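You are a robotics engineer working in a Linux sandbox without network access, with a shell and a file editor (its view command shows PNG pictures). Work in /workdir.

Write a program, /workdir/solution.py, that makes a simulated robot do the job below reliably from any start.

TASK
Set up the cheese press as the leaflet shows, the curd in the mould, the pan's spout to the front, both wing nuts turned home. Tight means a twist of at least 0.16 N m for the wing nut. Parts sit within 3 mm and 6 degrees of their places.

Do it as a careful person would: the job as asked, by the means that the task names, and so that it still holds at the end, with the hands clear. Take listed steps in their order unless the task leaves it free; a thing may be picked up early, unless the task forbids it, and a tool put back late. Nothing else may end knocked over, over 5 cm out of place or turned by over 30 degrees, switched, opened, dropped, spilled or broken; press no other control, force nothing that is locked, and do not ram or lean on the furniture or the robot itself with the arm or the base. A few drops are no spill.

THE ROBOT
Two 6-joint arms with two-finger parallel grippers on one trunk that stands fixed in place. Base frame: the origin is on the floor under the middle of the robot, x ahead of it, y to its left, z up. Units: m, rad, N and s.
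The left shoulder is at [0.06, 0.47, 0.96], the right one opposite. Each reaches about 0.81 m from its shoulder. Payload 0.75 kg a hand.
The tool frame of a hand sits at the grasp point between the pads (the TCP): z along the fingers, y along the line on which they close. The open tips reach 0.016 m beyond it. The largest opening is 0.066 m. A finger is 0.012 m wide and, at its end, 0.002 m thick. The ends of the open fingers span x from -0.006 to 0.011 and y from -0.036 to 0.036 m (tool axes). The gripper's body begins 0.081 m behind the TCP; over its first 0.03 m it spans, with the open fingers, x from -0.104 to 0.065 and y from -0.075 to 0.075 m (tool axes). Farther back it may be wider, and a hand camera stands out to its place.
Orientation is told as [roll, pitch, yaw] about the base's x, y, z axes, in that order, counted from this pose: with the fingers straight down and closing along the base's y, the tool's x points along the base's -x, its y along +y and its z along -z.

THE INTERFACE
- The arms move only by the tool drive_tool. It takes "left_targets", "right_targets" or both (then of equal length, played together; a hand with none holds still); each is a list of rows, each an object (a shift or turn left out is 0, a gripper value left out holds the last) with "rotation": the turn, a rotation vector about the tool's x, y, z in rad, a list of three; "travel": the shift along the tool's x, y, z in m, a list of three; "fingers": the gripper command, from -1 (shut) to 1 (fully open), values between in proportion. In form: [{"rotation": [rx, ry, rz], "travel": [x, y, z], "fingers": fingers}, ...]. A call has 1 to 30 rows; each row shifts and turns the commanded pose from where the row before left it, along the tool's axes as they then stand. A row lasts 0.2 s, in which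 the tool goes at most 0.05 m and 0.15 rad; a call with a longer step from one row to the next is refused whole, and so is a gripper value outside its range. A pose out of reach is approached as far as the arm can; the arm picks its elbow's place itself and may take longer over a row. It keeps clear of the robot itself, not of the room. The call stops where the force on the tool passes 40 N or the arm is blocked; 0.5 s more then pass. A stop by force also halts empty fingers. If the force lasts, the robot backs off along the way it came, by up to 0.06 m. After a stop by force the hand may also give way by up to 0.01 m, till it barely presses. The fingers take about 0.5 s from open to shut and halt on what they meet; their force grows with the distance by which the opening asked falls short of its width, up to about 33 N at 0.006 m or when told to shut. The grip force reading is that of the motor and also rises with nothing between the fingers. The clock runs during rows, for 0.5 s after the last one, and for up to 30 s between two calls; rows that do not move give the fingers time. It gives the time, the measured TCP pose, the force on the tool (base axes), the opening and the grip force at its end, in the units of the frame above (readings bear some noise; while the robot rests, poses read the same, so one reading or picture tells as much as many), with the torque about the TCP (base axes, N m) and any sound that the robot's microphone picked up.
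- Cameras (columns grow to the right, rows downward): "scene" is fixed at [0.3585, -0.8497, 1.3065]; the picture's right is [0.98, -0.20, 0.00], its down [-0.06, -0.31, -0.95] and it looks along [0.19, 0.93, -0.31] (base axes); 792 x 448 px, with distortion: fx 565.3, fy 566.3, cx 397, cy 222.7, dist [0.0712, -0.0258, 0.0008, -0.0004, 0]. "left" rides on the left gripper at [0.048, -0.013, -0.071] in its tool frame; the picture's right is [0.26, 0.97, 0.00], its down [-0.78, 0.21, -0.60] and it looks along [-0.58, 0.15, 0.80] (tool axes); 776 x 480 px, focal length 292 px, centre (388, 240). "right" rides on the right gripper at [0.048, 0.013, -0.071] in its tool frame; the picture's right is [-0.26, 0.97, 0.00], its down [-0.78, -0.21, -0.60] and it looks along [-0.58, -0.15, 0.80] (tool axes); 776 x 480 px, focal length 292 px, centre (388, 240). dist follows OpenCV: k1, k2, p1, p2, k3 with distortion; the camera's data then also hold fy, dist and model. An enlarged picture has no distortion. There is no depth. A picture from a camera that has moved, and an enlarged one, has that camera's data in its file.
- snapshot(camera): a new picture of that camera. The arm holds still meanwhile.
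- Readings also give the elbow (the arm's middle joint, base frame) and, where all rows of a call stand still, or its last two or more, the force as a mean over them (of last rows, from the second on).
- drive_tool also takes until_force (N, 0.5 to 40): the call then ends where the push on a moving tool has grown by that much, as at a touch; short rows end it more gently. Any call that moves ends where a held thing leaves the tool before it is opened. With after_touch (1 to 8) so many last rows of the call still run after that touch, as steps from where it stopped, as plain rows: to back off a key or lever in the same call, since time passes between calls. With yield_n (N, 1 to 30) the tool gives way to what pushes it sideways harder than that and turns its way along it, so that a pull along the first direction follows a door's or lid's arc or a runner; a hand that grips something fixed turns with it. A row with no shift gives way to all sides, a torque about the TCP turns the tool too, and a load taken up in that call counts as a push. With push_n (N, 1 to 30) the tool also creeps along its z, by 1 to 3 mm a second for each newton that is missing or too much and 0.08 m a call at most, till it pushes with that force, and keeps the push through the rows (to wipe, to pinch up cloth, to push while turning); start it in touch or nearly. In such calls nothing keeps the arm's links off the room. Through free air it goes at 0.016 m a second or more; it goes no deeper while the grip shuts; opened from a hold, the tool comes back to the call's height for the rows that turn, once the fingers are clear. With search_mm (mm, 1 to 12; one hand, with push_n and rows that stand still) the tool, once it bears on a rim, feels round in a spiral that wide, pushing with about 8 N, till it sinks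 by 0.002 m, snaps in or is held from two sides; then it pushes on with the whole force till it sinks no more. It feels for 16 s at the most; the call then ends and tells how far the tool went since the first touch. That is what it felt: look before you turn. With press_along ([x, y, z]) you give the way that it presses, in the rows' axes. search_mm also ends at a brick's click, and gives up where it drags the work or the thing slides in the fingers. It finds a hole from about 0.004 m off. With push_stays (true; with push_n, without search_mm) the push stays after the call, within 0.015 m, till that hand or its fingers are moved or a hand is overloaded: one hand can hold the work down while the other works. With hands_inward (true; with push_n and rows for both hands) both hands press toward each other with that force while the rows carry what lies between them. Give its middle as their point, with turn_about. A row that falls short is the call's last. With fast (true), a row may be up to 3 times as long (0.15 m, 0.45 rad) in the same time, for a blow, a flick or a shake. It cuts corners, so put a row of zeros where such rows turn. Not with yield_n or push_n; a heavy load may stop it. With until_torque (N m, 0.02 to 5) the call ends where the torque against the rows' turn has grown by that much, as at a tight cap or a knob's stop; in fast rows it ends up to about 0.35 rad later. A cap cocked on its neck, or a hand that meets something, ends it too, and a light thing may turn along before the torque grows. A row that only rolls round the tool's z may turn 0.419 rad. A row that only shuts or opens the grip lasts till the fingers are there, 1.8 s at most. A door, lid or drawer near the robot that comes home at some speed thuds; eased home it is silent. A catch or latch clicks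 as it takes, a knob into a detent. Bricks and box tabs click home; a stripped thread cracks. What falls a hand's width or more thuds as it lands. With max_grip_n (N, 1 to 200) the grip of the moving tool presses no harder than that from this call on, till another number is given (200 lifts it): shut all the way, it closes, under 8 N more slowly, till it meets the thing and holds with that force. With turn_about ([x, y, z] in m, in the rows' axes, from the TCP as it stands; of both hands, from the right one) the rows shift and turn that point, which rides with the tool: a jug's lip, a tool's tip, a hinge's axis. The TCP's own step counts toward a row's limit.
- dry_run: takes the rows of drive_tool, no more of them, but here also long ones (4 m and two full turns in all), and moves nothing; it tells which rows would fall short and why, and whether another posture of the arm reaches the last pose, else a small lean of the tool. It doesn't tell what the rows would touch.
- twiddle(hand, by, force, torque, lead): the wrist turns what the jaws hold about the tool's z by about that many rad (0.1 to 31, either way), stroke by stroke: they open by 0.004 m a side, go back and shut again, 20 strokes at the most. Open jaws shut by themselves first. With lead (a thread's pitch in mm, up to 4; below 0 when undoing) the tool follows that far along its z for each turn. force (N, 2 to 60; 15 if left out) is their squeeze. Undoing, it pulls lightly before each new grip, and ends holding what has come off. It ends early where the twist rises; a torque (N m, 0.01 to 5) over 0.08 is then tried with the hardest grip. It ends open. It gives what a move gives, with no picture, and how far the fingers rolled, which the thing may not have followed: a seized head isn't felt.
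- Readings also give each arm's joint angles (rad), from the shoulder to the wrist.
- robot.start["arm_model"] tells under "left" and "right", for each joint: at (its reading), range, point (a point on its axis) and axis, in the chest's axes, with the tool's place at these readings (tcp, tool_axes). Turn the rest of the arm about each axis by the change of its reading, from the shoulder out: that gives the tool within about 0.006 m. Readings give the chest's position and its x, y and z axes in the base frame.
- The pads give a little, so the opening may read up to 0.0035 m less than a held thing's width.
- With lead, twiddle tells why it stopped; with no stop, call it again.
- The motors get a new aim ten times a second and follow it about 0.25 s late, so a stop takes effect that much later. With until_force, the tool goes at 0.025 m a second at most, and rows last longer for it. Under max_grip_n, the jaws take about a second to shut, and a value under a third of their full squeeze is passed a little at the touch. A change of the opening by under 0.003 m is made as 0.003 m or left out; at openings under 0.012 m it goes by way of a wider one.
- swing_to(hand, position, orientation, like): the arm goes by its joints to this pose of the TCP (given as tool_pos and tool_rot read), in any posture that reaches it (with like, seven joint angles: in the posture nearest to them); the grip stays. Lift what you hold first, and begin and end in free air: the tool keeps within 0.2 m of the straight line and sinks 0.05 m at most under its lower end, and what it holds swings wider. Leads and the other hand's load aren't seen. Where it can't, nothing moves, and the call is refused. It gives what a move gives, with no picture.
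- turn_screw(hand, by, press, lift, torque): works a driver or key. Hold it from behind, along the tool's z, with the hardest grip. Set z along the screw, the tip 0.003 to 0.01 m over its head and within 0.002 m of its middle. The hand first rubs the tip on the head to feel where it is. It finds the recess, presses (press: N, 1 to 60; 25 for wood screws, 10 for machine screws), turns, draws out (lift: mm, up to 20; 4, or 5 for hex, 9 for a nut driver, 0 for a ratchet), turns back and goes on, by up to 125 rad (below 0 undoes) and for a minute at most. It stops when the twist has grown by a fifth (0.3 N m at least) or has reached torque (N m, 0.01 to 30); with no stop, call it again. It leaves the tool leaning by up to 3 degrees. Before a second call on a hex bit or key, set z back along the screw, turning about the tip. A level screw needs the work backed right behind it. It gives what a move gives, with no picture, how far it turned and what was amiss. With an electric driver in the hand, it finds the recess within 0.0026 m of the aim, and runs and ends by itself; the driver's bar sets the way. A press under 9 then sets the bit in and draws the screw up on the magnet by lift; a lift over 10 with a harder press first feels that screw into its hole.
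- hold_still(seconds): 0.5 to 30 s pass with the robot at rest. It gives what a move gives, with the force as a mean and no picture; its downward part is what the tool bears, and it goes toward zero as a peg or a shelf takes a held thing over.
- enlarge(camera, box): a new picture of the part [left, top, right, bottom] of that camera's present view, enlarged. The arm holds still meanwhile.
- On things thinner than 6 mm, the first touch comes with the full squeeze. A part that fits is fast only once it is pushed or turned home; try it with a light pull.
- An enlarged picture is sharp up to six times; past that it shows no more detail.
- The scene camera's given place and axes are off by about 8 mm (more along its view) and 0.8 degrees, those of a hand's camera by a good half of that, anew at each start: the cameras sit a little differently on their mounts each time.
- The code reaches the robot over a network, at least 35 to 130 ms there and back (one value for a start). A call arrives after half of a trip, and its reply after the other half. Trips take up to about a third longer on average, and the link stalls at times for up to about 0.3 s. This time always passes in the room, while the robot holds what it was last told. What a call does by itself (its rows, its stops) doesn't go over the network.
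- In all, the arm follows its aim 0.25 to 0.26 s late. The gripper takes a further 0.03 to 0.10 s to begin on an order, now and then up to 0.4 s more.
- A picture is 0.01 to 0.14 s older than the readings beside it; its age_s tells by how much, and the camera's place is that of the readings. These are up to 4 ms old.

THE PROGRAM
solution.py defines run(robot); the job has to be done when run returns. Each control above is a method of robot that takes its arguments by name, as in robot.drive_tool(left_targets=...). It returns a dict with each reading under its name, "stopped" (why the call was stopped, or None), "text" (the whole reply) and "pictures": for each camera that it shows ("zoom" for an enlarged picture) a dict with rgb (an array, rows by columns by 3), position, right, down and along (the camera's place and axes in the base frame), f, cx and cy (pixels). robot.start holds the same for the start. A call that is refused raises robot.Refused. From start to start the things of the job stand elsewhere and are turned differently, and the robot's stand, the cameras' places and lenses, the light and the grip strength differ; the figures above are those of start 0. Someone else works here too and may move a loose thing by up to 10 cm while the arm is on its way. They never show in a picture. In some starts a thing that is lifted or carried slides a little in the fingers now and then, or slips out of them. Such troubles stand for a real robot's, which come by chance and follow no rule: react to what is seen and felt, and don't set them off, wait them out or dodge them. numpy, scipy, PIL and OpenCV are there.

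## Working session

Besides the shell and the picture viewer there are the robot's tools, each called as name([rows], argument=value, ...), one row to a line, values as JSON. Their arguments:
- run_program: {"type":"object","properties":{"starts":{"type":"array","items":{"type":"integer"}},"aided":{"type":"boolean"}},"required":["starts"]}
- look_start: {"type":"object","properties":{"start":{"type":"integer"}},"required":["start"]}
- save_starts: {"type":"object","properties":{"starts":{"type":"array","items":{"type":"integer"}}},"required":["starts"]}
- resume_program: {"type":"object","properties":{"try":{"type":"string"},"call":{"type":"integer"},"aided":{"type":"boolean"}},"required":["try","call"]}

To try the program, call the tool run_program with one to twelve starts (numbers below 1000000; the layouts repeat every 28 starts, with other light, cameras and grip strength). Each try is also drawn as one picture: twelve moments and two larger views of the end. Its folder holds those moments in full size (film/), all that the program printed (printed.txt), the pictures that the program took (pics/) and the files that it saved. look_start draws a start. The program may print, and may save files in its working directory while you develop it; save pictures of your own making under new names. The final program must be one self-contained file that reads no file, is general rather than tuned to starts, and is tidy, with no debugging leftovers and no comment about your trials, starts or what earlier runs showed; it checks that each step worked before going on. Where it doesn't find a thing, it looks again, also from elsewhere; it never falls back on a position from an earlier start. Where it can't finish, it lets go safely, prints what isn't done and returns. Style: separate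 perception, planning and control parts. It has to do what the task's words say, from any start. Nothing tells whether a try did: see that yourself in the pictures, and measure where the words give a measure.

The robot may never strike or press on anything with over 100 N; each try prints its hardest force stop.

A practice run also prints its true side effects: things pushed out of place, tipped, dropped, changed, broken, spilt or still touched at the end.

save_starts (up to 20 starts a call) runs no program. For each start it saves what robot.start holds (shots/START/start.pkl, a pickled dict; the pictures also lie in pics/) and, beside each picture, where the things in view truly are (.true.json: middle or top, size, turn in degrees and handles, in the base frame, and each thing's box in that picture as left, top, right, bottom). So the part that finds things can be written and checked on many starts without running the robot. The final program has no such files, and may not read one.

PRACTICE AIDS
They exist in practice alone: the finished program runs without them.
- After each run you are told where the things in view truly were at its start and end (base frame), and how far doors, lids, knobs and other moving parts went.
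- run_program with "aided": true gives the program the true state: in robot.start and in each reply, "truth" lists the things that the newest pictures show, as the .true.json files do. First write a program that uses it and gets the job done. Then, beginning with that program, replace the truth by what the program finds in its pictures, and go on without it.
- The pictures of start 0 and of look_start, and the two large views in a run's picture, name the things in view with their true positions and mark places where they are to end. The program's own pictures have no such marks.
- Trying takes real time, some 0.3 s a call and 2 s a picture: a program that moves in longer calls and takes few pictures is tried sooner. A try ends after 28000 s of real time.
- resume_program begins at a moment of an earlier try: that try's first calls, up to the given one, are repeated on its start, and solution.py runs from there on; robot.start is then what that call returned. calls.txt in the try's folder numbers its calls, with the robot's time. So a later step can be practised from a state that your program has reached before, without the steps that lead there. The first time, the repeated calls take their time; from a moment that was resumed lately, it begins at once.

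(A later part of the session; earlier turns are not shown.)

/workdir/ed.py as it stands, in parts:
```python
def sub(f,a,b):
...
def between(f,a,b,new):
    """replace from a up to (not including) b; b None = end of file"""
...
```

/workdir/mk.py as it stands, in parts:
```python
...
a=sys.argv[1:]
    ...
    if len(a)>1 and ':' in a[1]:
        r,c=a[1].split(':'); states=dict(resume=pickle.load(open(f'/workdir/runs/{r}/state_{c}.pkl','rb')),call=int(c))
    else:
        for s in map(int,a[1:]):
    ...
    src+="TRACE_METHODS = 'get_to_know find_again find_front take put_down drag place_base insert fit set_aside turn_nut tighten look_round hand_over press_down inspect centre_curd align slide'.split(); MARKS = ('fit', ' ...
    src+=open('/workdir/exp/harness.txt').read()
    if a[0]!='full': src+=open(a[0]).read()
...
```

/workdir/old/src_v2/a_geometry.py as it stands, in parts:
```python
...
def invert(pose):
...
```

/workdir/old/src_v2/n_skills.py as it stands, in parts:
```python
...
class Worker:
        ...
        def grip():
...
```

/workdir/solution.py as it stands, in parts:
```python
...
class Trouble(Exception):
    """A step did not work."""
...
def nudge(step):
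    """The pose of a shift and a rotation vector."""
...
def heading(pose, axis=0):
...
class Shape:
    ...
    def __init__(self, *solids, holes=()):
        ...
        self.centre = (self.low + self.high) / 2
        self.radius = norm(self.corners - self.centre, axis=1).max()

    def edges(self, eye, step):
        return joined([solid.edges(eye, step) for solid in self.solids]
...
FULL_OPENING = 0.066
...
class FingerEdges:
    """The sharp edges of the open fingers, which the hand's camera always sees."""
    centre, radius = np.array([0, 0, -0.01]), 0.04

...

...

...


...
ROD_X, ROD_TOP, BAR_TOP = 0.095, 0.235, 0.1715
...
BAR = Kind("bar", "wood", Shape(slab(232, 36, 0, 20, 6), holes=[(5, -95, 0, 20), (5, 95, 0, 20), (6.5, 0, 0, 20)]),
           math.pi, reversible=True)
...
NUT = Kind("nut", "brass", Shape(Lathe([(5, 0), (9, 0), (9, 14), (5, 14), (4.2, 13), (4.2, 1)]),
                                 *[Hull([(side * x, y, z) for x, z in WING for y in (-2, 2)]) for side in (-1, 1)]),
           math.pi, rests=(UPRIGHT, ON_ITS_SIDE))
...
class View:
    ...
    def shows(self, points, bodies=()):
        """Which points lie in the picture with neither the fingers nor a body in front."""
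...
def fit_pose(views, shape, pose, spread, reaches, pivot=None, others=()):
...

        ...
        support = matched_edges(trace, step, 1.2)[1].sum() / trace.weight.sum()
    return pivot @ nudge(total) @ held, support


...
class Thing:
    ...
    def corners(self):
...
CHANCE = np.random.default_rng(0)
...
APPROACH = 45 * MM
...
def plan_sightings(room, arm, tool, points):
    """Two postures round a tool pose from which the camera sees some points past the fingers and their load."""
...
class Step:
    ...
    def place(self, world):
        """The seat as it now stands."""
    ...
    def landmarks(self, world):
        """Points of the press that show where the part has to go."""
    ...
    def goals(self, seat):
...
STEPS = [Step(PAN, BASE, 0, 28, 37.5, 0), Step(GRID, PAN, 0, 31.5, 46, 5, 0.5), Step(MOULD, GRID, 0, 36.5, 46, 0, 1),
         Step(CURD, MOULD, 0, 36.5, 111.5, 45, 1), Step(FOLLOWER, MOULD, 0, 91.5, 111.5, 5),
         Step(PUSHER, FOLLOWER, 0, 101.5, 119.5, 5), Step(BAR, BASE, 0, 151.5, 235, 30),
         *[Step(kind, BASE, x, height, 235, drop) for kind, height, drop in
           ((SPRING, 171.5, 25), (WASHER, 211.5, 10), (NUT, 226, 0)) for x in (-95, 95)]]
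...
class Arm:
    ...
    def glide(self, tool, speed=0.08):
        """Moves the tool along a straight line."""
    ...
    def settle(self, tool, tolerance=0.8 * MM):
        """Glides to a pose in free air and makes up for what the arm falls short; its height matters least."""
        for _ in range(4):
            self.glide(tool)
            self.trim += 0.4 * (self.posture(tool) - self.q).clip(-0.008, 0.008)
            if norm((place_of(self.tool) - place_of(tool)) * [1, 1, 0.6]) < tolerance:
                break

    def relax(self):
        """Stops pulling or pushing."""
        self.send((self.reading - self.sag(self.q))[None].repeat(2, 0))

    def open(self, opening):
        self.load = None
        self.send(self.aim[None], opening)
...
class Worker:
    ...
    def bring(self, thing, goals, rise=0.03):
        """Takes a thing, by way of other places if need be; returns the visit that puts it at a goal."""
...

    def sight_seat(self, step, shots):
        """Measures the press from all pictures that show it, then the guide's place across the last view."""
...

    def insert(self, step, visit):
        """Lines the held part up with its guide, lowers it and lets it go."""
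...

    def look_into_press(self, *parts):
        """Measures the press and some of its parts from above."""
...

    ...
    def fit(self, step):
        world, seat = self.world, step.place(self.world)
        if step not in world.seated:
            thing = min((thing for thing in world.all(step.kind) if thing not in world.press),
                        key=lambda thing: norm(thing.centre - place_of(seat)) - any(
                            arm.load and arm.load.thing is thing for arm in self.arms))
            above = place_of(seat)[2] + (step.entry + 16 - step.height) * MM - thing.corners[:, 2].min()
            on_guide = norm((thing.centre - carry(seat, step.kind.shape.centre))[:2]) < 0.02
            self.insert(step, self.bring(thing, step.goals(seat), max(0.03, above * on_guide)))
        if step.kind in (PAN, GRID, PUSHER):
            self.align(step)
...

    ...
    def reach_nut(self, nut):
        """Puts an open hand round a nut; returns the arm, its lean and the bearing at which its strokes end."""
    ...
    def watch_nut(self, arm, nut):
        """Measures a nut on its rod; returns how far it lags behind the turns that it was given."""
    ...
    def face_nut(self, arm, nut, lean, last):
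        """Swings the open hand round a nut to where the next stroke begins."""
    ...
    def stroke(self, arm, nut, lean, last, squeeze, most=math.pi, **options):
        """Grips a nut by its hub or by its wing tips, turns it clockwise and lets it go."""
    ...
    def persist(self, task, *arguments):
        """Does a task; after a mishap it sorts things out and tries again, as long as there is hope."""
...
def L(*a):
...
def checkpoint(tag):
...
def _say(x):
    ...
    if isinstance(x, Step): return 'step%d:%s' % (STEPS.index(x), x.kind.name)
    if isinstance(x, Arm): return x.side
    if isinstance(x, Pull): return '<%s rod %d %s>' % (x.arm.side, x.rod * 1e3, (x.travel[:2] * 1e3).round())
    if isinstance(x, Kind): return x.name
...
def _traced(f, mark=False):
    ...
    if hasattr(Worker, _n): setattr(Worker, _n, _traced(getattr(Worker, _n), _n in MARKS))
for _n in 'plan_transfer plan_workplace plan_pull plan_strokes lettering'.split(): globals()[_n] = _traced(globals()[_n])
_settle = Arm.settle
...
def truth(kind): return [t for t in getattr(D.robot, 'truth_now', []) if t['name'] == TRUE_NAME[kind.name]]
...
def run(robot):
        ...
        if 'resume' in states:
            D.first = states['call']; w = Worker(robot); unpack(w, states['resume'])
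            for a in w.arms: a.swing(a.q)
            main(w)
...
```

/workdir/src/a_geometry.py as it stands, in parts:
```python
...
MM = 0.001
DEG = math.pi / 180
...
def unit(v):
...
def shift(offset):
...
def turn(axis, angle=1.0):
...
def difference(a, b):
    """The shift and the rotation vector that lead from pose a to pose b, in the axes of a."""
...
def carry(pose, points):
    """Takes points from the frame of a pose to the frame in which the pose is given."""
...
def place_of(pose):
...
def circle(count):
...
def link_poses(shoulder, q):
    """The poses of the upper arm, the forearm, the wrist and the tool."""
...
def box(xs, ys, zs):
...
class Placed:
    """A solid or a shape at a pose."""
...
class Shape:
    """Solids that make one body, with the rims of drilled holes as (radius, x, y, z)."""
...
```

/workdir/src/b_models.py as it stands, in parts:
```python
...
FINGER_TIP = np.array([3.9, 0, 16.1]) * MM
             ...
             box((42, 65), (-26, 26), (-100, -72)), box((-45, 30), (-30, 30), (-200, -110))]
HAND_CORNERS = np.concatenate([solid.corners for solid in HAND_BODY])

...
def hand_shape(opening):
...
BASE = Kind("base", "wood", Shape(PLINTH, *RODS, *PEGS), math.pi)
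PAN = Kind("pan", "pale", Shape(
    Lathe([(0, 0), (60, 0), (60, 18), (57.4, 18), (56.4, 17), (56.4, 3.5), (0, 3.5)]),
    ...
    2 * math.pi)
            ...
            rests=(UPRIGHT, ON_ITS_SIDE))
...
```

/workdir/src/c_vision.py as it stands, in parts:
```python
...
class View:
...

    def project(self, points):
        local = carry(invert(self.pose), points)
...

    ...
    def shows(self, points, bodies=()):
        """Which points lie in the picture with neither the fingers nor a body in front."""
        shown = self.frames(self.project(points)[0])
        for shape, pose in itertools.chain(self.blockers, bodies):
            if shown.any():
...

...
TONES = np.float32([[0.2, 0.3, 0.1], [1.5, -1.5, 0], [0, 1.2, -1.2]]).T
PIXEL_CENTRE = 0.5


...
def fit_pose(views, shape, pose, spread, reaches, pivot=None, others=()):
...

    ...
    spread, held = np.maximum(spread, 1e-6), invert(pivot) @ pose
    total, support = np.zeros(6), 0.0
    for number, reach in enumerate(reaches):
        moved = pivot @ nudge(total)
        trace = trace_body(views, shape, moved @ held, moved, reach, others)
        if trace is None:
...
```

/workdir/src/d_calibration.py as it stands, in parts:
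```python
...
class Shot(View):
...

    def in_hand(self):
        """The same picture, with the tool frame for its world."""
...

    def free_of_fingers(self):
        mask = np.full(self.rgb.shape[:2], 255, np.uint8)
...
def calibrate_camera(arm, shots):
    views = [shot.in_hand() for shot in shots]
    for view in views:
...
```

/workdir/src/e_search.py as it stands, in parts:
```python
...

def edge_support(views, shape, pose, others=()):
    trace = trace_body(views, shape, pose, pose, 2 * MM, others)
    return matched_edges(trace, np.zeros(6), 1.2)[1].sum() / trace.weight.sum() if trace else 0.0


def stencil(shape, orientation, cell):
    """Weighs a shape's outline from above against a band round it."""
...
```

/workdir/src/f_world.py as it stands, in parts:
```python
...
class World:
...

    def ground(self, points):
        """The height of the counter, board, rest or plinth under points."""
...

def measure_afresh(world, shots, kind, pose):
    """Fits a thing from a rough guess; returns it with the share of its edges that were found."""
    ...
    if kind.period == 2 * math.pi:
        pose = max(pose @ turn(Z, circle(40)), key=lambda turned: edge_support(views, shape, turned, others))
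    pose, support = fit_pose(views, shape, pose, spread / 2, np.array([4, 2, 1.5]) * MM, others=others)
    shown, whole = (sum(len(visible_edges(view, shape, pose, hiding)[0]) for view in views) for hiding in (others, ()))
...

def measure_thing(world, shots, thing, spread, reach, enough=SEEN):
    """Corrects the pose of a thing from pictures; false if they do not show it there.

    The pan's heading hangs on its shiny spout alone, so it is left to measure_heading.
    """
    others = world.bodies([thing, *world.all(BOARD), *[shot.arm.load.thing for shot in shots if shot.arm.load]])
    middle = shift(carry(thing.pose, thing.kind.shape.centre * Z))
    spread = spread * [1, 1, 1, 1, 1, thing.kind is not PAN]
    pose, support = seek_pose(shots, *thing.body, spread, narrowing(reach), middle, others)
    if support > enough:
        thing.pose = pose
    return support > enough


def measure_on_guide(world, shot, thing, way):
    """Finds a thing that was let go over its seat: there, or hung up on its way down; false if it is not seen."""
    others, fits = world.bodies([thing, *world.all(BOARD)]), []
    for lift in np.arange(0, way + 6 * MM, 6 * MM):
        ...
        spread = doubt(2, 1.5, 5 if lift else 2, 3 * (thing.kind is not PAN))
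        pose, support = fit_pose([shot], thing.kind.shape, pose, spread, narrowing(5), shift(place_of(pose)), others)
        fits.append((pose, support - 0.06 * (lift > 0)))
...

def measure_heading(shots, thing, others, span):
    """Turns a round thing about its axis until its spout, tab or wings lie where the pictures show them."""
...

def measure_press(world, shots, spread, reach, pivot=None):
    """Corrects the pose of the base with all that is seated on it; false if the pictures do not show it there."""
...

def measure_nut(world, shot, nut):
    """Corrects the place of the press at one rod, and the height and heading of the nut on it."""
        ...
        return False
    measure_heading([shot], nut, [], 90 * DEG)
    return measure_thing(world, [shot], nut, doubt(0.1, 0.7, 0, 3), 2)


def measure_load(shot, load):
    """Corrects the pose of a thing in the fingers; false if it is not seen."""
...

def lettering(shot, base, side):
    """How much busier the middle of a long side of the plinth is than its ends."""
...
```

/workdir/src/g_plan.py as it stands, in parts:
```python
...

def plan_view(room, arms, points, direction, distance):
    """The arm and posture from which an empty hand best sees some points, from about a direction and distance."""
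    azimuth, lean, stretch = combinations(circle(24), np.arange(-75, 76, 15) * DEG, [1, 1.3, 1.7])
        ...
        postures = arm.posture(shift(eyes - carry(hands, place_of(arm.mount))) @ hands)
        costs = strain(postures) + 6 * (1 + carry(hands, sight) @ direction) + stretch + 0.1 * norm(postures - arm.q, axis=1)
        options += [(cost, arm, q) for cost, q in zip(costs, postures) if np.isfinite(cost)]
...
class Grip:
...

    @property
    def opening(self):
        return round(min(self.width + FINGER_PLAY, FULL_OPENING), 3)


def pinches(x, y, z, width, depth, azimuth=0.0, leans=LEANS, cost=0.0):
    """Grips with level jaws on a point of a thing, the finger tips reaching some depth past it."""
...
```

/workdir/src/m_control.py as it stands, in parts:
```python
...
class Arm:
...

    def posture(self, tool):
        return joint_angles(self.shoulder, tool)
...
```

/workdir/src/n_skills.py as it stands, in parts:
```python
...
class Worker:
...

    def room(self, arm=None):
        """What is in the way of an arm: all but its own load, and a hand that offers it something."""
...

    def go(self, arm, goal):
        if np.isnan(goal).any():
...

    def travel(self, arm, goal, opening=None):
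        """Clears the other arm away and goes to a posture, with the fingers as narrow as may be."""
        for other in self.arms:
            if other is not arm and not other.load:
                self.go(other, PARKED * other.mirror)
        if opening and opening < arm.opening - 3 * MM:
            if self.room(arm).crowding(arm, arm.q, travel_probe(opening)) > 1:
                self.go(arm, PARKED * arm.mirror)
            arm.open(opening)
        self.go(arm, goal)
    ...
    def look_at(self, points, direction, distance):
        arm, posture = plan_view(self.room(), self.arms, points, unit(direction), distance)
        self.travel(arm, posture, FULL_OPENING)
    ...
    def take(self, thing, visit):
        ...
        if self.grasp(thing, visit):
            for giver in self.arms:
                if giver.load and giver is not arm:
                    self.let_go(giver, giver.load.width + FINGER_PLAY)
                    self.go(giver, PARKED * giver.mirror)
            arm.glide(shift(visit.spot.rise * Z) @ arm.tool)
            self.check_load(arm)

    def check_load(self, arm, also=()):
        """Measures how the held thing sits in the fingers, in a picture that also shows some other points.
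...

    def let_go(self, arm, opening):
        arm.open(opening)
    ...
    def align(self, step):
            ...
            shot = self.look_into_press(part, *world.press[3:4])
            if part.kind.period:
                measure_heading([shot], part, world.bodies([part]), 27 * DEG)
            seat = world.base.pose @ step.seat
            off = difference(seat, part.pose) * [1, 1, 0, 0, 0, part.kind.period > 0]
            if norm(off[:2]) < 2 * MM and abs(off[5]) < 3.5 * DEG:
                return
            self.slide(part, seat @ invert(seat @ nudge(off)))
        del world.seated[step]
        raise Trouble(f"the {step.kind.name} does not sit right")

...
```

View /tmp/a.jpg

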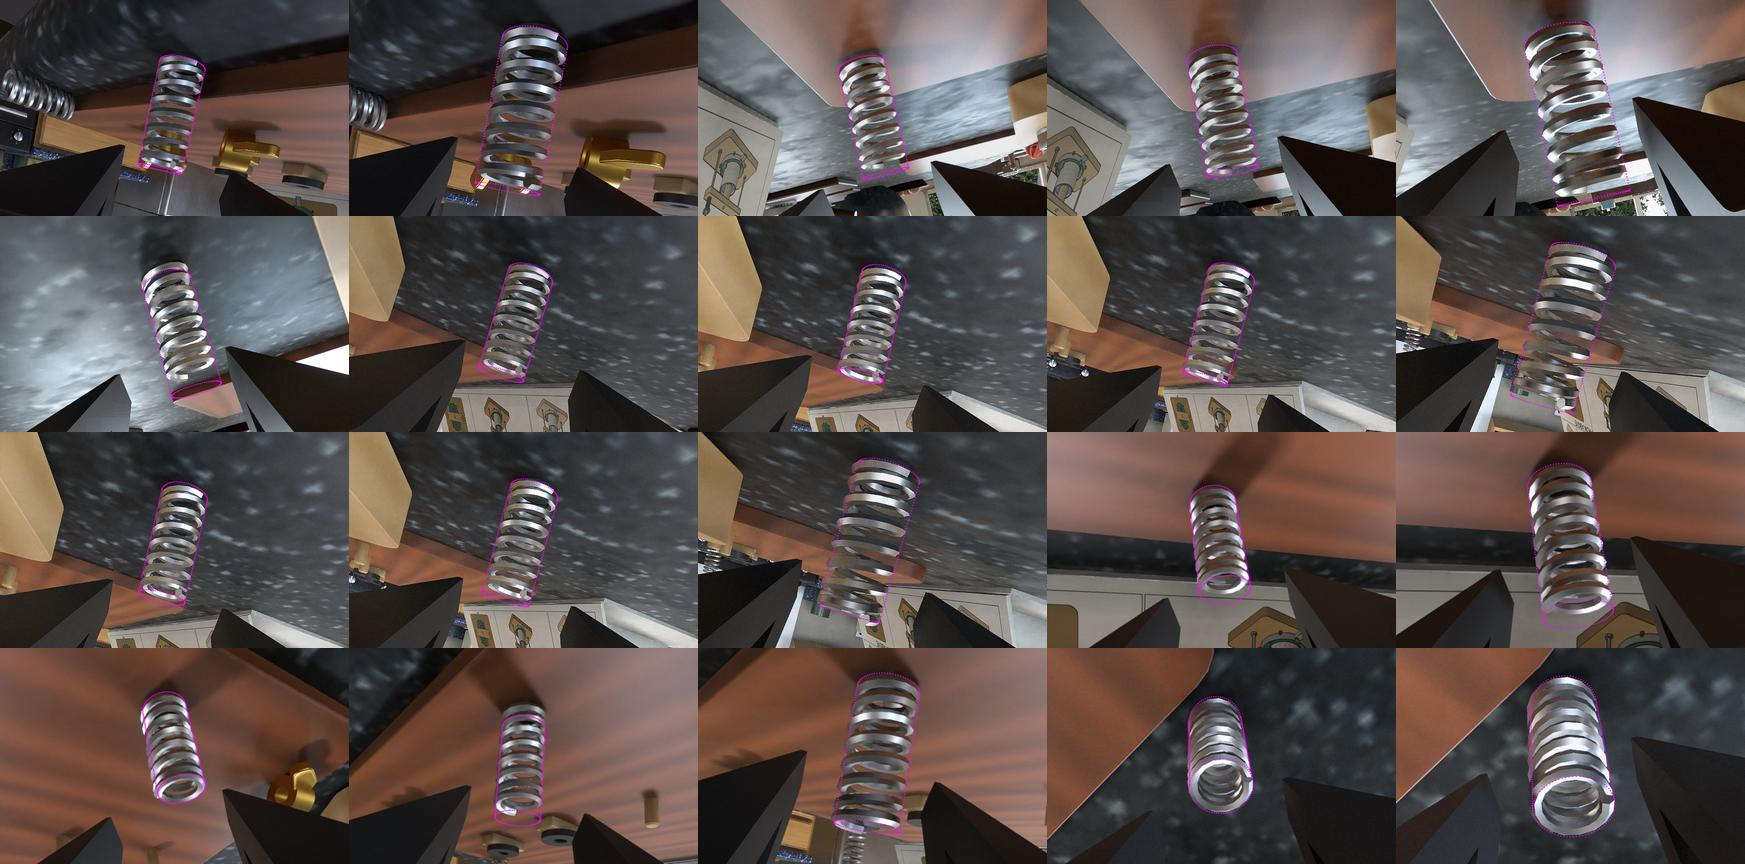

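```bash
cd /workdir && cat ed.py && cp -r src old/src_1340 && cat > e1.py <<'E'
from ed import *
A,B,C,D,F,G,H,M,N=['src/%s.py'%n for n in 'a_geometry b_models c_vision d_calibration f_world g_plan h_press m_control n_skills'.split()]
sub(B,'''HAND_CORNERS = np''','''FOREARM_BODY = Shape(box((-40, 40), (-45, 45), (-40, 330)))
HAND_CORNERS = np''')
sub(C,'''    def project(self, points):''','''    def seen_from(self, frame):
        """The same picture with another frame for its world."""
        view = copy.copy(self)
        view.pose = invert(frame) @ self.pose
        view.blockers = [(shape, invert(frame) @ pose) for shape, pose in self.blockers]
        return view

    def project(self, points):''')
sub(C,'''        """Which points lie in the picture with neither the fingers nor a body in front."""
        shown = self.frames(self.project(points)[0])''','''        """Which points lie in the picture with neither the fingers nor a body in front."""
        pixels, depth = self.project(points)
        shown = self.frames(pixels) & (depth > NEAREST_SHOWN)''')
sub(C,'''PIXEL_CENTRE = 0.5
''','''PIXEL_CENTRE, NEAREST_SHOWN = 0.5, 0.04


def coil_outlines(views, pose):
    """Where views show a spring's coils from the side: copies in which their stripes make up a solid cylinder."""
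    for view in views:
        ends, depth = view.project(carry(pose, np.outer([0, SPRING.shape.high[2]], Z)))
        pitch, scale = (ends[1] - ends[0]) / 8, view.focal / depth.mean() * MM
        if max(8, 2.8 * scale) < norm(pitch) < 100:
            blur = max(0.7, 0.15 * scale)
            grey = np.log(cv2.GaussianBlur(np.float32(view.rgb).mean(2), (0, 0), blur) + 20)
            stripes = np.float32(abs(np.dstack(np.gradient(grey)[::-1]) @ unit(pitch)) * blur)
            for operation, length in ((cv2.MORPH_CLOSE, 0.6), (cv2.MORPH_OPEN, 1.25)):
                half = np.int32(np.rint(length * pitch))
                line = cv2.line(np.zeros(2 * abs(half[::-1]) + 1, np.uint8), abs(half) - half, abs(half) + half, 1)
                stripes = cv2.morphologyEx(stripes, operation, line)
            yield view.repainted(np.dstack([255 * stripes ** 2 / (stripes ** 2 + 0.01)] * 3))
''')
sub(C,'''    def project(self, points):''','''    def repainted(self, rgb):
        view = copy.copy(self)
        view.rgb, view._blurred = np.uint8(rgb), {}
        return view

    def project(self, points):''')
sub(C,'''    total, support = np.zeros(6), 0.0
''','''    total, support = np.zeros(6), 0.0
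    if shape is SPRING.shape:
        views = [*coil_outlines(views, pose), *views]
''')
between(D,'    def in_hand(self):','    def free_of_fingers','')
sub(D,'shot.in_hand() for','shot.seen_from(shot.tool) for')

# heading of round things
sub(F,'''        pose = max(pose @ turn(Z, circle(40)), key=lambda turned: edge_support(views, shape, turned, others))
''','''        pose = best_heading(views, shape, pose, circle(120), others)
''')
sub(F,'''def measure_afresh(''','''def best_heading(views, shape, pose, angles, others=()):
    """Of some turns of a round thing about its axis, the one at which the pictures show its spout, tab or wings."""
    feature, turned = Shape(*shape.solids[1:]), pose @ turn(Z, angles)
    traces = [trace_body(views, feature, pose, pose, 4 * MM, [(shape, pose), *others], 2 * MM) for pose in turned]
    scores = np.array([matched_edges(trace, np.zeros(6), 1.2)[1].sum() / (trace.weight.sum() + 10) if trace else 0
                       for trace in traces])
    return turned[(np.roll(scores, 1) + 2 * scores + np.roll(scores, -1)).argmax()]


def measure_afresh(''')
between(F,'def measure_heading(','def measure_press(','')
sub('src/e_search.py','''def edge_support(views, shape, pose, others=()):
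    trace = trace_body(views, shape, pose, pose, 2 * MM, others)
    return matched_edges(trace, np.zeros(6), 1.2)[1].sum() / trace.weight.sum() if trace else 0.0


''','')
sub(F,'''    measure_heading([shot], nut, [], 90 * DEG)
''','''    nut.pose = best_heading([shot], *nut.body, circle(60) / 2 - 90 * DEG)
''')
between(F,'def measure_thing(','def measure_on_guide(','''def measure_thing(world, shots, thing, spread, reach, enough=SEEN):
    """Corrects the pose of a thing from pictures; false if they do not show it there.

    The pan's heading hangs on its shiny spout alone, so it is left to best_heading. A spring's outline
    tells neither its tilt nor its distance.
    """
    sight = unit(thing.centre - shots[-1].eye)
    middle = shift(carry(thing.pose, thing.kind.shape.centre * Z)) @ turn(Z, math.atan2(sight[1], sight[0]))
    spread = spread * {PAN: [1, 1, 1, 1, 1, 0], SPRING: [sight[2] ** 4, 1, 0.3, 0, 0, 1]}.get(thing.kind, 1)
    pose, support = seek_pose(shots, *thing.body, spread, narrowing(reach), middle, world.hiding(shots, [thing]))
    if support > enough:
        thing.pose = pose
    return support > enough


''')
sub(F,'''    def ground(self, points):''','''    def hiding(self, shots, things):
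        """The bodies that may hide some things in pictures; a camera's own load is among the shot's blockers."""
        return self.bodies([*things, *self.all(BOARD), *[shot.arm.load.thing for shot in shots if shot.arm.load]])

    def ground(self, points):''')
sub(F,'''def measure_on_guide(world, shot, thing, way):''','''def measure_on_guide(world, shots, thing, way):''')
sub(F,'''    others, fits = world.bodies([thing, *world.all(BOARD)]), []''','''    others, fits = world.hiding(shots, [thing]), []''')
sub(F,'''fit_pose([shot], thing.kind.shape, pose, spread, narrowing(5)''','''fit_pose(shots, thing.kind.shape, pose, spread, narrowing(5)''')
between(F,'def measure_press(','def measure_nut(','''def fit_press(world, shots, spread, reach, pivot=None):
    """The pose of the base, fitted with all that is seated on it; None if the pictures do not show it there."""
    whole = Shape(*[Placed(part.kind.shape, invert(world.base.pose) @ part.pose) for part in world.press])
    pose, support = seek_pose(shots, whole, world.base.pose, spread, narrowing(reach), pivot, world.hiding(shots, world.press))
    return pose if support > SEEN else None


def measure_press(world, shots, spread, reach, pivot=None):
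    """Corrects the pose of the press; false if the pictures do not show it there."""
    pose = fit_press(world, shots, spread, reach, pivot)
    if pose is not None:
        world.move_press(pose)
    return pose is not None


def registered(world, shot):
    """A picture with its camera shifted so that the rods lie where they are thought to be; None if it misses them."""
    pose = fit_press(world, [shot], doubt(2.5, 2.5, 0, 0), 7)
    if pose is None:
        return None
    across = shift(place_of(pose)) @ shift(-shot.eye) @ shot.pose
    pose, _ = fit_pose([shot], BASE.shape, pose, np.array([0.7, 0.3, 0, 0, 0, 0]) * MM, narrowing(2), across,
                       world.hiding([shot], [world.base]))
    return shot.seen_from(pose @ invert(world.base.pose))


''')
between(F,'def measure_load(','def lettering(','''def measure_load(shots, tool, load):
    """Corrects the pose of a thing in the fingers; false if it is not seen."""
    shape, views, pivot = load.thing.kind.shape, [shot.seen_from(tool) for shot in shots], shift(FINGER_TIP - 4 * MM * Z)
    scale, guess = np.repeat([MM, DEG], 3), load.pose if load.anchor is None else load.anchor
    if load.thing.kind is SPRING:
        scale = scale * [1, 0, 1, 0, 1, 0]
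    pose, support = fit_pose(views, shape, guess, scale * [2, 1, 2, 2, 4, 2], narrowing(3), pivot)
    slid = load.anchor is None
    if support < max(SEEN, 0.9 * load.support):
        other = seek_pose(views, shape, load.pose, scale * [5, 1, 5, 3, 10, 3], narrowing(10), pivot)
        if other[1] > support + 0.05:
            (pose, support), slid = other, True
    if support > FAINT:
        load.pose, load.anchor, load.support = pose, pose if slid else guess, support
    return support > FAINT


''')
sub(G,'''def plan_view(room, arms, points, direction, distance):
    """The arm and posture from which an empty hand best sees some points, from about a direction and distance."""''',
'''def plan_view(room, arms, points, directions, distance):
    """The arm and posture from which an empty hand best sees some points, from about a distance and one of some directions."""''')
sub(G,'''        costs = strain(postures) + 6 * (1 + carry(hands, sight) @ direction) + stretch + 0.1 * norm(postures - arm.q, axis=1)''',
'''        askew = 1 + (carry(hands, sight) @ unit(np.atleast_2d(directions)).T).min(1)
        costs = strain(postures) + 6 * askew + stretch + 0.1 * norm(postures - arm.q, axis=1)''')
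sub(M,'''    def posture(self, tool):''','''    @property
    def bodies(self):
        _, fore, _, tool = link_poses(self.shoulder, self.q)
        return [(hand_shape(self.opening), tool), (FOREARM_BODY, fore)]

    def posture(self, tool):''')
between(N,'    def room(self, arm=None):','    def go(self','''    def other(self, arm):
        return self.arms[1 - self.arms.index(arm)]

    def room(self, arm=None):
        """What is in the way of an arm: the other arm and all things but its own load."""
        others = [self.other(arm)] if arm else [holder for holder in self.arms if holder.load]
        return Room(self.world, self.arms, [arm.load.thing] if arm and arm.load else [],
                    [body for other in others for body in other.bodies])

''')
sub(N,'''        for other in self.arms:
            if other is not arm and not other.load:
                self.go(other, PARKED * other.mirror)
''','''        if not self.other(arm).load:
            self.park(self.other(arm))
''')
sub(N,'''                self.go(arm, PARKED * arm.mirror)
            arm.open(opening)''','''                self.park(arm)
            arm.open(opening)''')
sub(N,'''    def travel(self, arm''','''    def park(self, arm):
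        self.go(arm, PARKED * arm.mirror)

    def travel(self, arm''')
sub(N,'points, unit(direction), distance)','points, direction, distance)')
sub(N,'''            for giver in self.arms:
                if giver.load and giver is not arm:
                    self.let_go(giver, giver.load.width + FINGER_PLAY)
                    self.go(giver, PARKED * giver.mirror)
''','''            giver = self.other(arm)
            if giver.load:
                self.let_go(giver, giver.load.width + FINGER_PLAY)
                self.park(giver)
''')
between(N,'    def check_load(','    def let_go(','''    def check_load(self, arm, also=(), side_views=()):
        """Measures how the held thing sits in the fingers, in a picture that also shows some other points.

        The hand's own camera cannot measure the squeezed curd or a spring, so these are only felt.
        """
        load, shape = arm.load, arm.load.thing.kind.shape
        shot = arm.close_up(np.array([*carry(arm.tool @ load.pose, shape.corners), *also]))
        shots = [shot] * (load.thing.kind not in (CURD, SPRING)) + [*side_views]
        seen = arm.grips(load.width) and (not shots or measure_load(shots, arm.tool, load))
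        load.thing.pose = arm.tool @ load.pose
        if not seen:
            raise Lost(load.thing)
        shot.blockers.append(load.thing.body)
        return shot

''')
sub(N,'''            if part.kind.period:
                measure_heading([shot], part, world.bodies([part]), 27 * DEG)
            seat = world.base.pose @ step.seat
            off = difference(seat, part.pose) * [1, 1, 0, 0, 0, part.kind.period > 0]
            if norm(off[:2]) < 2 * MM and abs(off[5]) < 3.5 * DEG:
                return
''','''            if part.kind.period:
                part.pose = best_heading([shot], *part.body, circle(240), world.hiding([shot], [part]))
            seat = world.base.pose @ step.seat
            off = difference(seat, part.pose) * [1, 1, 0, 0, 0, part.kind.period > 0]
            if norm(off[:2]) < 2 * MM and abs(off[5]) < 3.5 * DEG:
                return
            if abs(off[5]) > 30 * DEG:
                break
''')
E
python3 e1.py; grep -n "in_hand\|edge_support\|measure_heading" src/*.py
```

```text
def sub(f,a,b):
    f='/workdir/'+f; s=open(f).read(); assert s.count(a)==1,(f,s.count(a),a[:80]); open(f,'w').write(s.replace(a,b))
def between(f,a,b,new):
    """replace from a up to (not including) b; b None = end of file"""
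    f='/workdir/'+f; s=open(f).read(); assert s.count(a)==1,(f,s.count(a),a); i=s.index(a); j=len(s) if b is None else s.index(b,i+1); open(f,'w').write(s[:i]+new+s[j:])
```

```bash
cd /workdir && cat > e2.py <<'E'
from ed import *
A,B,C,D,F,G,H,M,N=['src/%s.py'%n for n in 'a_geometry b_models c_vision d_calibration f_world g_plan h_press m_control n_skills'.split()]
sub(F,'''    across = shift(place_of(pose)) @ shift(-shot.eye) @ shot.pose
    pose, _ = fit_pose([shot], BASE.shape, pose, np.array([0.7, 0.3, 0, 0, 0, 0]) * MM, narrowing(2), across,
''','''    pose, _ = fit_pose([shot], BASE.shape, pose, np.array([0.7, 0.3, 0, 0, 0, 0]) * MM, narrowing(2), shot.pose,
''')
sub(A,'''        self.radius = norm(self.corners - self.centre, axis=1).max()
''','''        self.radius = norm(self.corners - self.centre, axis=1).max()
        self.is_round = len(solids) == 1 and isinstance(solids[0], Lathe)
''')
sub(B,'''    centre, radius = np.array([0, 0, -0.01]), 0.04''','''    centre, radius, is_round = np.array([0, 0, -0.01]), 0.04, False''')
sub(C,'''    return pivot @ nudge(total) @ held, support
''','''    fitted = pivot @ nudge(total) @ held
    return fitted @ turn(Z, -difference(pose, fitted)[5] * shape.is_round), support
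''')
sub(C,'''    def repainted(self, rgb):''','''    def behind(self, *bodies):
        view = copy.copy(self)
        view.blockers = [*self.blockers, *bodies]
        return view

    def repainted(self, rgb):''')
between(N,'    def check_load(','    def let_go(','''    def check_load(self, arm, shots=None):
        """Measures how the held thing sits in the fingers.

        The hand's own camera cannot measure the squeezed curd or a spring, so without a side view these are only felt.
        """
        load, thing = arm.load, arm.load.thing
        thing.pose = arm.tool @ load.pose
        if thing.kind in (CURD, SPRING):
            shots = [shot for shot in shots or [] if shot.arm is not arm]
        elif not shots:
            shots = [arm.close_up(thing.corners)]
        if not arm.grips(load.width) or (shots and not measure_load(shots, arm.tool, load)):
            raise Lost(thing)
        thing.pose = arm.tool @ load.pose

''')
between(N,'    def sight_seat(','    def look_into_press(','')
sub(N,'''        if step not in world.seated:
            thing = min((thing for thing in world.all(step.kind) if thing not in world.press),
                        key=lambda thing: norm(thing.centre - place_of(seat)) - any(
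                            arm.load and arm.load.thing is thing for arm in self.arms))
            above = place_of(seat)[2] + (step.entry + 16 - step.height) * MM - thing.corners[:, 2].min()
            on_guide = norm((thing.centre - carry(seat, step.kind.shape.centre))[:2]) < 0.02
            self.insert(step, self.bring(thing, step.goals(seat), max(0.03, above * on_guide)))
''','''        for _ in range(4):
            if step in world.seated:
                break
            thing = min((thing for thing in world.all(step.kind) if thing not in world.press),
                        key=lambda thing: norm(thing.centre - place_of(seat)) - any(
                            arm.load and arm.load.thing is thing for arm in self.arms))
            above = place_of(seat)[2] + (step.entry + 16 - step.height) * MM - thing.corners[:, 2].min()
            on_guide = norm((thing.centre - carry(seat, step.kind.shape.centre))[:2]) < 0.02
            Insertion(self, step, self.bring(thing, step.goals(seat), max(0.03, above * on_guide))).run()
        else:
            raise Trouble(f"the {step.kind.name} keeps sliding in the fingers")
''')
open('src/o_insertion.py','w').write('''

class Insertion:
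    """Lines a held part up with its guide, lowers it and lets it go. Heights count from the part's seat.

    A camera judges distances poorly, so over the rods the other hand's camera watches from the side.
    """

    def __init__(self, worker, step, visit):
        self.worker, self.world, self.step, self.grip = worker, worker.world, step, visit.grip
        self.arm, self.load, self.part = visit.arm, visit.arm.load, visit.arm.load.thing
        spot = invert(step.place(self.world)) @ visit.spot.pose
        self.release, self.entry = place_of(spot)[2], (step.entry - step.height) * MM
        self.on_seat = shift(-self.release * Z) @ spot @ visit.grip.tool @ self.load.pose
        self.sightings, self.watcher = [], None

    def wanted(self, height):
        return self.step.place(self.world) @ shift(height * Z) @ self.on_seat

    def tool_at(self, height):
        return self.wanted(height) @ invert(self.load.pose)

    def off_by(self, height):
        return self.part.corners - carry(self.wanted(height), self.part.kind.shape.corners)

    def rod_scene(self):
        marks = self.step.landmarks(self.world)
        return np.r_[marks, marks - 0.05 * Z, self.part.corners[::1 + len(self.part.corners) // 12]]

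    def post_watcher(self):
        watcher, jaws = self.worker.other(self.arm), unit(self.arm.tool[:3, 1] * [1, 1, 0])
        _, posture = plan_view(self.worker.room(watcher), [watcher], self.rod_scene(), np.outer([-1, 1], jaws) + 0.45 * Z,
                               0.2 + 0.7 * self.part.kind.shape.radius)
        self.worker.travel(watcher, posture, FULL_OPENING)
        self.watcher, self.load.anchor, self.load.support = watcher, None, 1.0

    def side_views(self):
        if not self.watcher:
            return []
        view = registered(self.world, self.watcher.close_up(self.rod_scene()).behind(*self.arm.bodies))
        return [view] if view else []

    def look(self):
        """Measures the guide and the held part; returns the hand's picture, in which the part hides what lies behind it."""
        self.part.pose = self.arm.tool @ self.load.pose
        shot = self.arm.close_up(np.r_[self.part.corners, self.step.landmarks(self.world)])
        self.sight_guide([*self.sightings, shot.behind(self.part.body)])
        self.worker.check_load(self.arm, [shot, *self.side_views()])
        return shot.behind(self.part.body)

    def sight_guide(self, shots):
        """Measures the press from all pictures that show it, then the guide's place across the last view."""
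        world, step, marks = self.world, self.step, self.step.landmarks(self.world)
        shots = [shot for shot in shots if shot.shows(marks).mean() > 0.3]
        if shots and not measure_press(world, shots, doubt(1.5, 0.7, 0, 0.8), 6 if len(shots) < 3 else 3):
            raise Lost(world.base)
        if shots and step.guide is not BASE:
            measure_thing(world, shots[-2:], world.part(step.guide), doubt(0.7, 0.5, 0, 0), 2)
        elif shots and step.x:
            along = marks[0] - shots[-1].eye
            measure_press(world, shots[-1:], np.array([0, 1, 0.7, 0, 0, 0]) * MM, 2,
                          shift(marks[0]) @ turn(Z, math.atan2(along[1], along[0])))

    def has_slid(self):
        """Whether the part is held so differently that the hand's place has to be planned anew."""
        return norm(place_of(self.grip.tool @ self.load.pose @ shift(-APPROACH * Z)) + APPROACH * Z) > 8 * MM

    def line_up(self, aside):
        for _ in range(3):
            self.arm.settle(shift(aside) @ self.tool_at(self.entry + (8 if self.part.kind is SPRING else 4) * MM))
            self.look()
            if norm((self.off_by(self.entry) - aside).mean(0)[:2]) < 0.8 * MM:
                break

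    def sinks(self, height, aside, speed):
        self.arm.glide(shift(aside) @ self.tool_at(height if height > MM else -0.5 * MM), speed)
        self.part.pose = self.arm.tool @ self.load.pose
        self.worker.check_load(self.arm, [self.arm.close_up(self.part.corners), *self.side_views()])
        off = self.off_by(height)
        return (off[:, 2].max() if self.part.kind is BAR else off[:, 2].mean()) < 5 * MM and norm(off.mean(0)[:2]) < 7 * MM

    def lower(self):
        """Tries the guide's middle twice, then places round it."""
        trial = self.entry - 12 * MM if self.entry - self.release > 18 * MM else self.release
        for attempt, bearing in enumerate(CHANCE.uniform(0, 2 * math.pi) + 2 * math.pi / 3 * np.arange(5)):
            aside = 1.5 * MM * turn(Z, bearing)[:3, 0] * (attempt > 1)
            self.line_up(aside)
            if self.sinks(trial, aside, 0.02) and (trial == self.release or self.sinks(self.release, 0 * aside, 0.04)):
                return True
            self.arm.glide(shift((self.entry + 0.016 - self.off_by(0)[:, 2].min()) * Z) @ self.arm.tool, 0.04)
            if self.has_slid():
                return False
        raise Trouble(f"the {self.part.kind.name} does not go in")

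    def check_seat(self):
        part, seat = self.part, self.part.pose
        shot = self.arm.close_up(np.r_[part.corners, part.corners + min(self.entry, 0.025) * Z], 1.3)
        if not measure_on_guide(self.world, [shot, *self.side_views()], part, self.entry):
            raise Lost(part)
        off = difference(seat, part.pose)
        if norm(off[:2]) > (8 if part.kind is CURD else 4) * MM or abs(off[2]) > 4.5 * MM or norm(off[3:5]) > 5 * DEG:
            raise Trouble(f"the {part.kind.name} does not sit right")
        part.pose = seat @ nudge(off * [1, 1, 0, 0, 0, 1])
        self.world.seated[self.step] = part

    def run(self):
        """Seats the part, unless it has slid in the fingers."""
        worker, arm, above = self.worker, self.arm, self.entry + 0.016
        for posture in plan_sightings(worker.room(arm), arm, self.tool_at(above), self.step.landmarks(self.world)):
            worker.travel(arm, posture)
            self.sightings.append(self.look())
        if self.has_slid():
            return
        worker.travel(arm, arm.posture(self.tool_at(above)))
        if self.step.entry * MM > BAR_TOP:
            self.part.pose = arm.tool @ self.load.pose
            self.post_watcher()
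            self.look()
        if not self.has_slid() and self.lower():
            self.part.pose = self.wanted(0)
            worker.let_go(arm, self.grip.opening)
            self.check_seat()
''')
sub('src/o_insertion.py','''        return norm(place_of(self.grip.tool @ self.load.pose @ shift(-APPROACH * Z)) + APPROACH * Z) > 8 * MM''',
'''        planned = self.planned @ invert(self.load.pose)
        return norm(carry(planned, HAND_POINTS) - HAND_POINTS, axis=1).max() > 10 * MM''')
sub('src/o_insertion.py','''        self.sightings, self.watcher = [], None''','''        self.planned, self.sightings, self.watcher = self.load.pose, [], None''')
sub('src/o_insertion.py','''        planned = self.planned @ invert(self.load.pose)
        return norm(carry(planned, HAND_POINTS) - HAND_POINTS, axis=1).max() > 10 * MM''','''        change = difference(invert(self.planned), invert(self.load.pose))
        return norm(change[:3]) > 5 * MM or norm(change[3:]) > 8 * DEG''')
sub('exp/harness.txt','''for _n in 'plan_transfer''','''for _n in 'run post_watcher sinks line_up check_seat'.split(): setattr(Insertion, _n, _traced(getattr(Insertion, _n)))
for _n in 'plan_transfer''')
sub('exp/harness.txt','''    if isinstance(x, Arm): return x.side''','''    if isinstance(x, Arm): return x.side
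    if isinstance(x, Insertion): return '%s %s off %s' % (x.arm.side, x.part.kind.name, (x.off_by(0).mean(0) * 1e3).round(1))''')
E
python3 e2.py; cat > exp/f3.py <<'E'
def tnut(nut):
    t = min(truth(NUT), key=lambda t: norm(np.array(t['centre']) - nut.centre), default=None); b = truth(BASE)
    return t and 'true z %.1f yaw %.0f' % ((t['foot_top_z'][0] - (b[0]['foot_top_z'][0] if b else D.worker.world.height)) * 1e3, t['yaw'])
def run_down(w, step):
    nut = w.world.seated[step]; checkpoint('run_down')
    arm, lean, last = w.reach_nut(nut)
    for i in range(45):
        w.face_nut(arm, nut, lean, last); lag = w.watch_nut(arm, nut)
        h = difference(w.world.base.pose, nut.pose)[2] * 1e3
        L('nut h %.1f yaw %.0f lag %.0f' % (h, heading(nut.pose) / DEG, lag / DEG), tnut(nut))
        if h < 217.6 or (lag > 20 * DEG and h < 219): break
        w.stroke(arm, nut, lean, last, 8)
    arm.glide(arm.tool @ shift(-APPROACH * Z))
def main(w):
    if not w.world.seated:
        w.persist(w.find_front)
        w.persist(w.place_base)
    for step in STEPS:
        if step not in w.world.seated: w.persist(w.fit, step)
    for step in STEPS[-2:]: w.persist(run_down, w, step)
    checkpoint('end')
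E
python3 mk.py exp/f3.py 025_start0:361; python3 -m pyflakes solution.py 2>&1 | head
```

```text
2693 lines
python3.13: No module named pyflakes
```

```bash
cd /workdir && python3 - <<'E'
from ed import *
sub('mk.py','''        r,c=a[1].split(':'); states=dict(resume=pickle.load(open(f'/workdir/runs/{r}/state_{c}.pkl','rb')),call=int(c))
''','''        states=dict(resume=[])
        for x in a[1:]:
            r,c=x.split(':'); lg=pickle.load(open(f'/workdir/runs/{r}/log.pkl','rb')); first=int(open(f'/workdir/runs/{r}/log.txt').readline()[1:].split()[0]); first=first-2 if first>8 else 0
            e=next(e for e in lg if e['n']+first==int(c))
            states['resume'].append((np.r_[e['left_tool_pos'],e['right_tool_pos'],e['time_s']/1000],int(c),pickle.load(open(f'/workdir/runs/{r}/state_{c}.pkl','rb'))))
''')
sub('exp/harness.txt','''            D.first = states['call']; w = Worker(robot); unpack(w, states['resume'])
''','''            e = robot.start; _, D.first, st = min(states['resume'], key=lambda s: norm(s[0] - np.r_[e['left_tool_pos'], e['right_tool_pos'], e['time_s'] / 1000]))
            w = Worker(robot); unpack(w, st)
''')
E
python3 mk.py exp/f3.py 025_start0:361 025_start12:358
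```

```text
2694 lines
```

resume_program(try="025_start0", call=361, aided=true)

```text
start 0: the program ran to its end; ended at 559 s after 11 calls; force stops 0; side effects: press washer0 is still touched; picture: runs/027_start0/film.png
truly, at the start (base frame, m): press base middle [0.567, 0.145, 1.032], turned -114.0 degrees; drip pan middle [0.601, 0.557, 0.934], turned -90.0 degrees; draining grid middle [0.678, 0.382, 0.942], turned -87.0 degrees; cheese mould middle [0.458, 0.374, 0.962], turned 139.0 degrees; wrapped curd middle [0.468, 0.487, 0.952], turned -90.0 degrees; follower disc middle [0.43, 0.602, 0.939], turned 50.0 degrees; pusher block middle [0.446, -0.113, 0.957], turned -49.0 degrees; pressure bar middle [0.644, -0.208, 0.935], turned -93.0 degrees; press spring middle [0.414, -0.193, 0.935], turned 90.0 degrees; spring washer middle [0.558, -0.224, 0.935], turned -93.0 degrees; press spring middle [0.397, -0.304, 0.923], turned -96.0 degrees; spring washer middle [0.555, -0.288, 0.935], turned -93.0 degrees; wing nut middle [0.475, -0.208, 0.934], turned 128.0 degrees; wing nut middle [0.47, -0.274, 0.937], turned -93.0 degrees; press parts board middle [0.559, -0.204, 0.928], turned -93.0 degrees; dairy board middle [0.552, 0.472, 0.92], turned -90.0 degrees
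truly, at the end (base frame, m): press base middle [0.488, 0.155, 1.032], turned -98.0 degrees; drip pan middle [0.475, 0.157, 0.952], turned -98.0 degrees; draining grid middle [0.488, 0.155, 0.964], turned -98.0 degrees; cheese mould middle [0.488, 0.155, 0.989], turned 117.0 degrees; follower disc middle [0.487, 0.155, 1.021], turned 10.0 degrees; pressure bar middle [0.488, 0.155, 1.077], turned 81.0 degrees; press spring middle [0.502, 0.249, 1.107], turned 150.0 degrees; spring washer middle [0.56, -0.222, 0.966], turned -90.0 degrees; press spring middle [0.475, 0.061, 1.107], turned 178.0 degrees; spring washer middle [0.555, -0.288, 0.935], turned -93.0 degrees; wing nut middle [0.475, -0.207, 0.934], turned 128.0 degrees; wing nut middle [0.471, -0.273, 0.937], turned -93.0 degrees; press parts board middle [0.56, -0.203, 0.928], turned -93.0 degrees; leaflet middle [0.82, -0.21, 1.048], turned -90.0 degrees; dairy board middle [0.552, 0.472, 0.92], turned -90.0 degrees
truly, parts that move: baking cabinet left drawer slides from 0 (shut) to 424 (open) mm: 0 at the start, 0 to 0 on the way, 0 at the end; jar cabinet right drawer slides from 0 (shut) to 424 (open) mm: 0 at the start, 0 to 0 on the way, 0 at the end; baking cabinet right drawer slides from 0 (shut) to 424 (open) mm: 0 at the start, 0 to 0 on the way, 0 at the end
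  File "solution.py", line 2223, in bring
    visits = plan_transfer(self.world, self.arms, thing, goals, rise)
  File "solution.py", line 2633, in g
    try: r = f(*a, **k)
             ~^^^^^^^^^
  File "solution.py", line 1591, in plan_transfer
    raise Trouble(f"no way to bring the {kind.name} to its place")
<run_path>.Trouble: no way to bring the washer to its place
```

```bash
cd /workdir && python3 lg.py 027_start0 -a | cut -c1-170; python3 sheet.py /tmp/a.jpg 3 0.6 runs/027_start0/fit00*.jpg
```

```text
#363 t536 r803 fit step9:washer
#363 t536 r814 plan_transfer -> [<right lean 40 az 0 at [558 -217 933] c0.3> <right lean 40 az 80 at [439 -9 915] c1.6> <left lean 40 az -24 at [
#363 t536 r814 take washer[558 -217 936] t0 <right lean 40 az 0 at [558 -217 933] c0.3>
  f1 t washer .95 0.3 0.4 -0.4 | -0 0 -0
  f2 t washer .94 0.0 -0.0 0.1 | 0 0 0
#369 t556 r838 settle 1 [0.34 0.37 -0.76]
#370 t557 r840 shut -> 25.0 F [-7.7 -4.8 0.1]
  f3 l washer .89 -1.3 0.3 0.3 | 2 -0 -1
#372 t559 r877 !! plan_transfer Trouble no way to bring the washer to its place
#372 t559 r877 fit step9:washer
#372 t559 r915 !! plan_transfer Trouble no way to bring the washer to its place
#372 t559 r915 fit step9:washer
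#372 t559 r942 !! plan_transfer Trouble no way to bring the washer to its place
#372 t559 r942 fit step9:washer
#372 t559 r970 !! plan_transfer Trouble no way to bring the washer to its place
#372 t559 r970 Traceback (most recent call last):
#372 t559 r970 end
```

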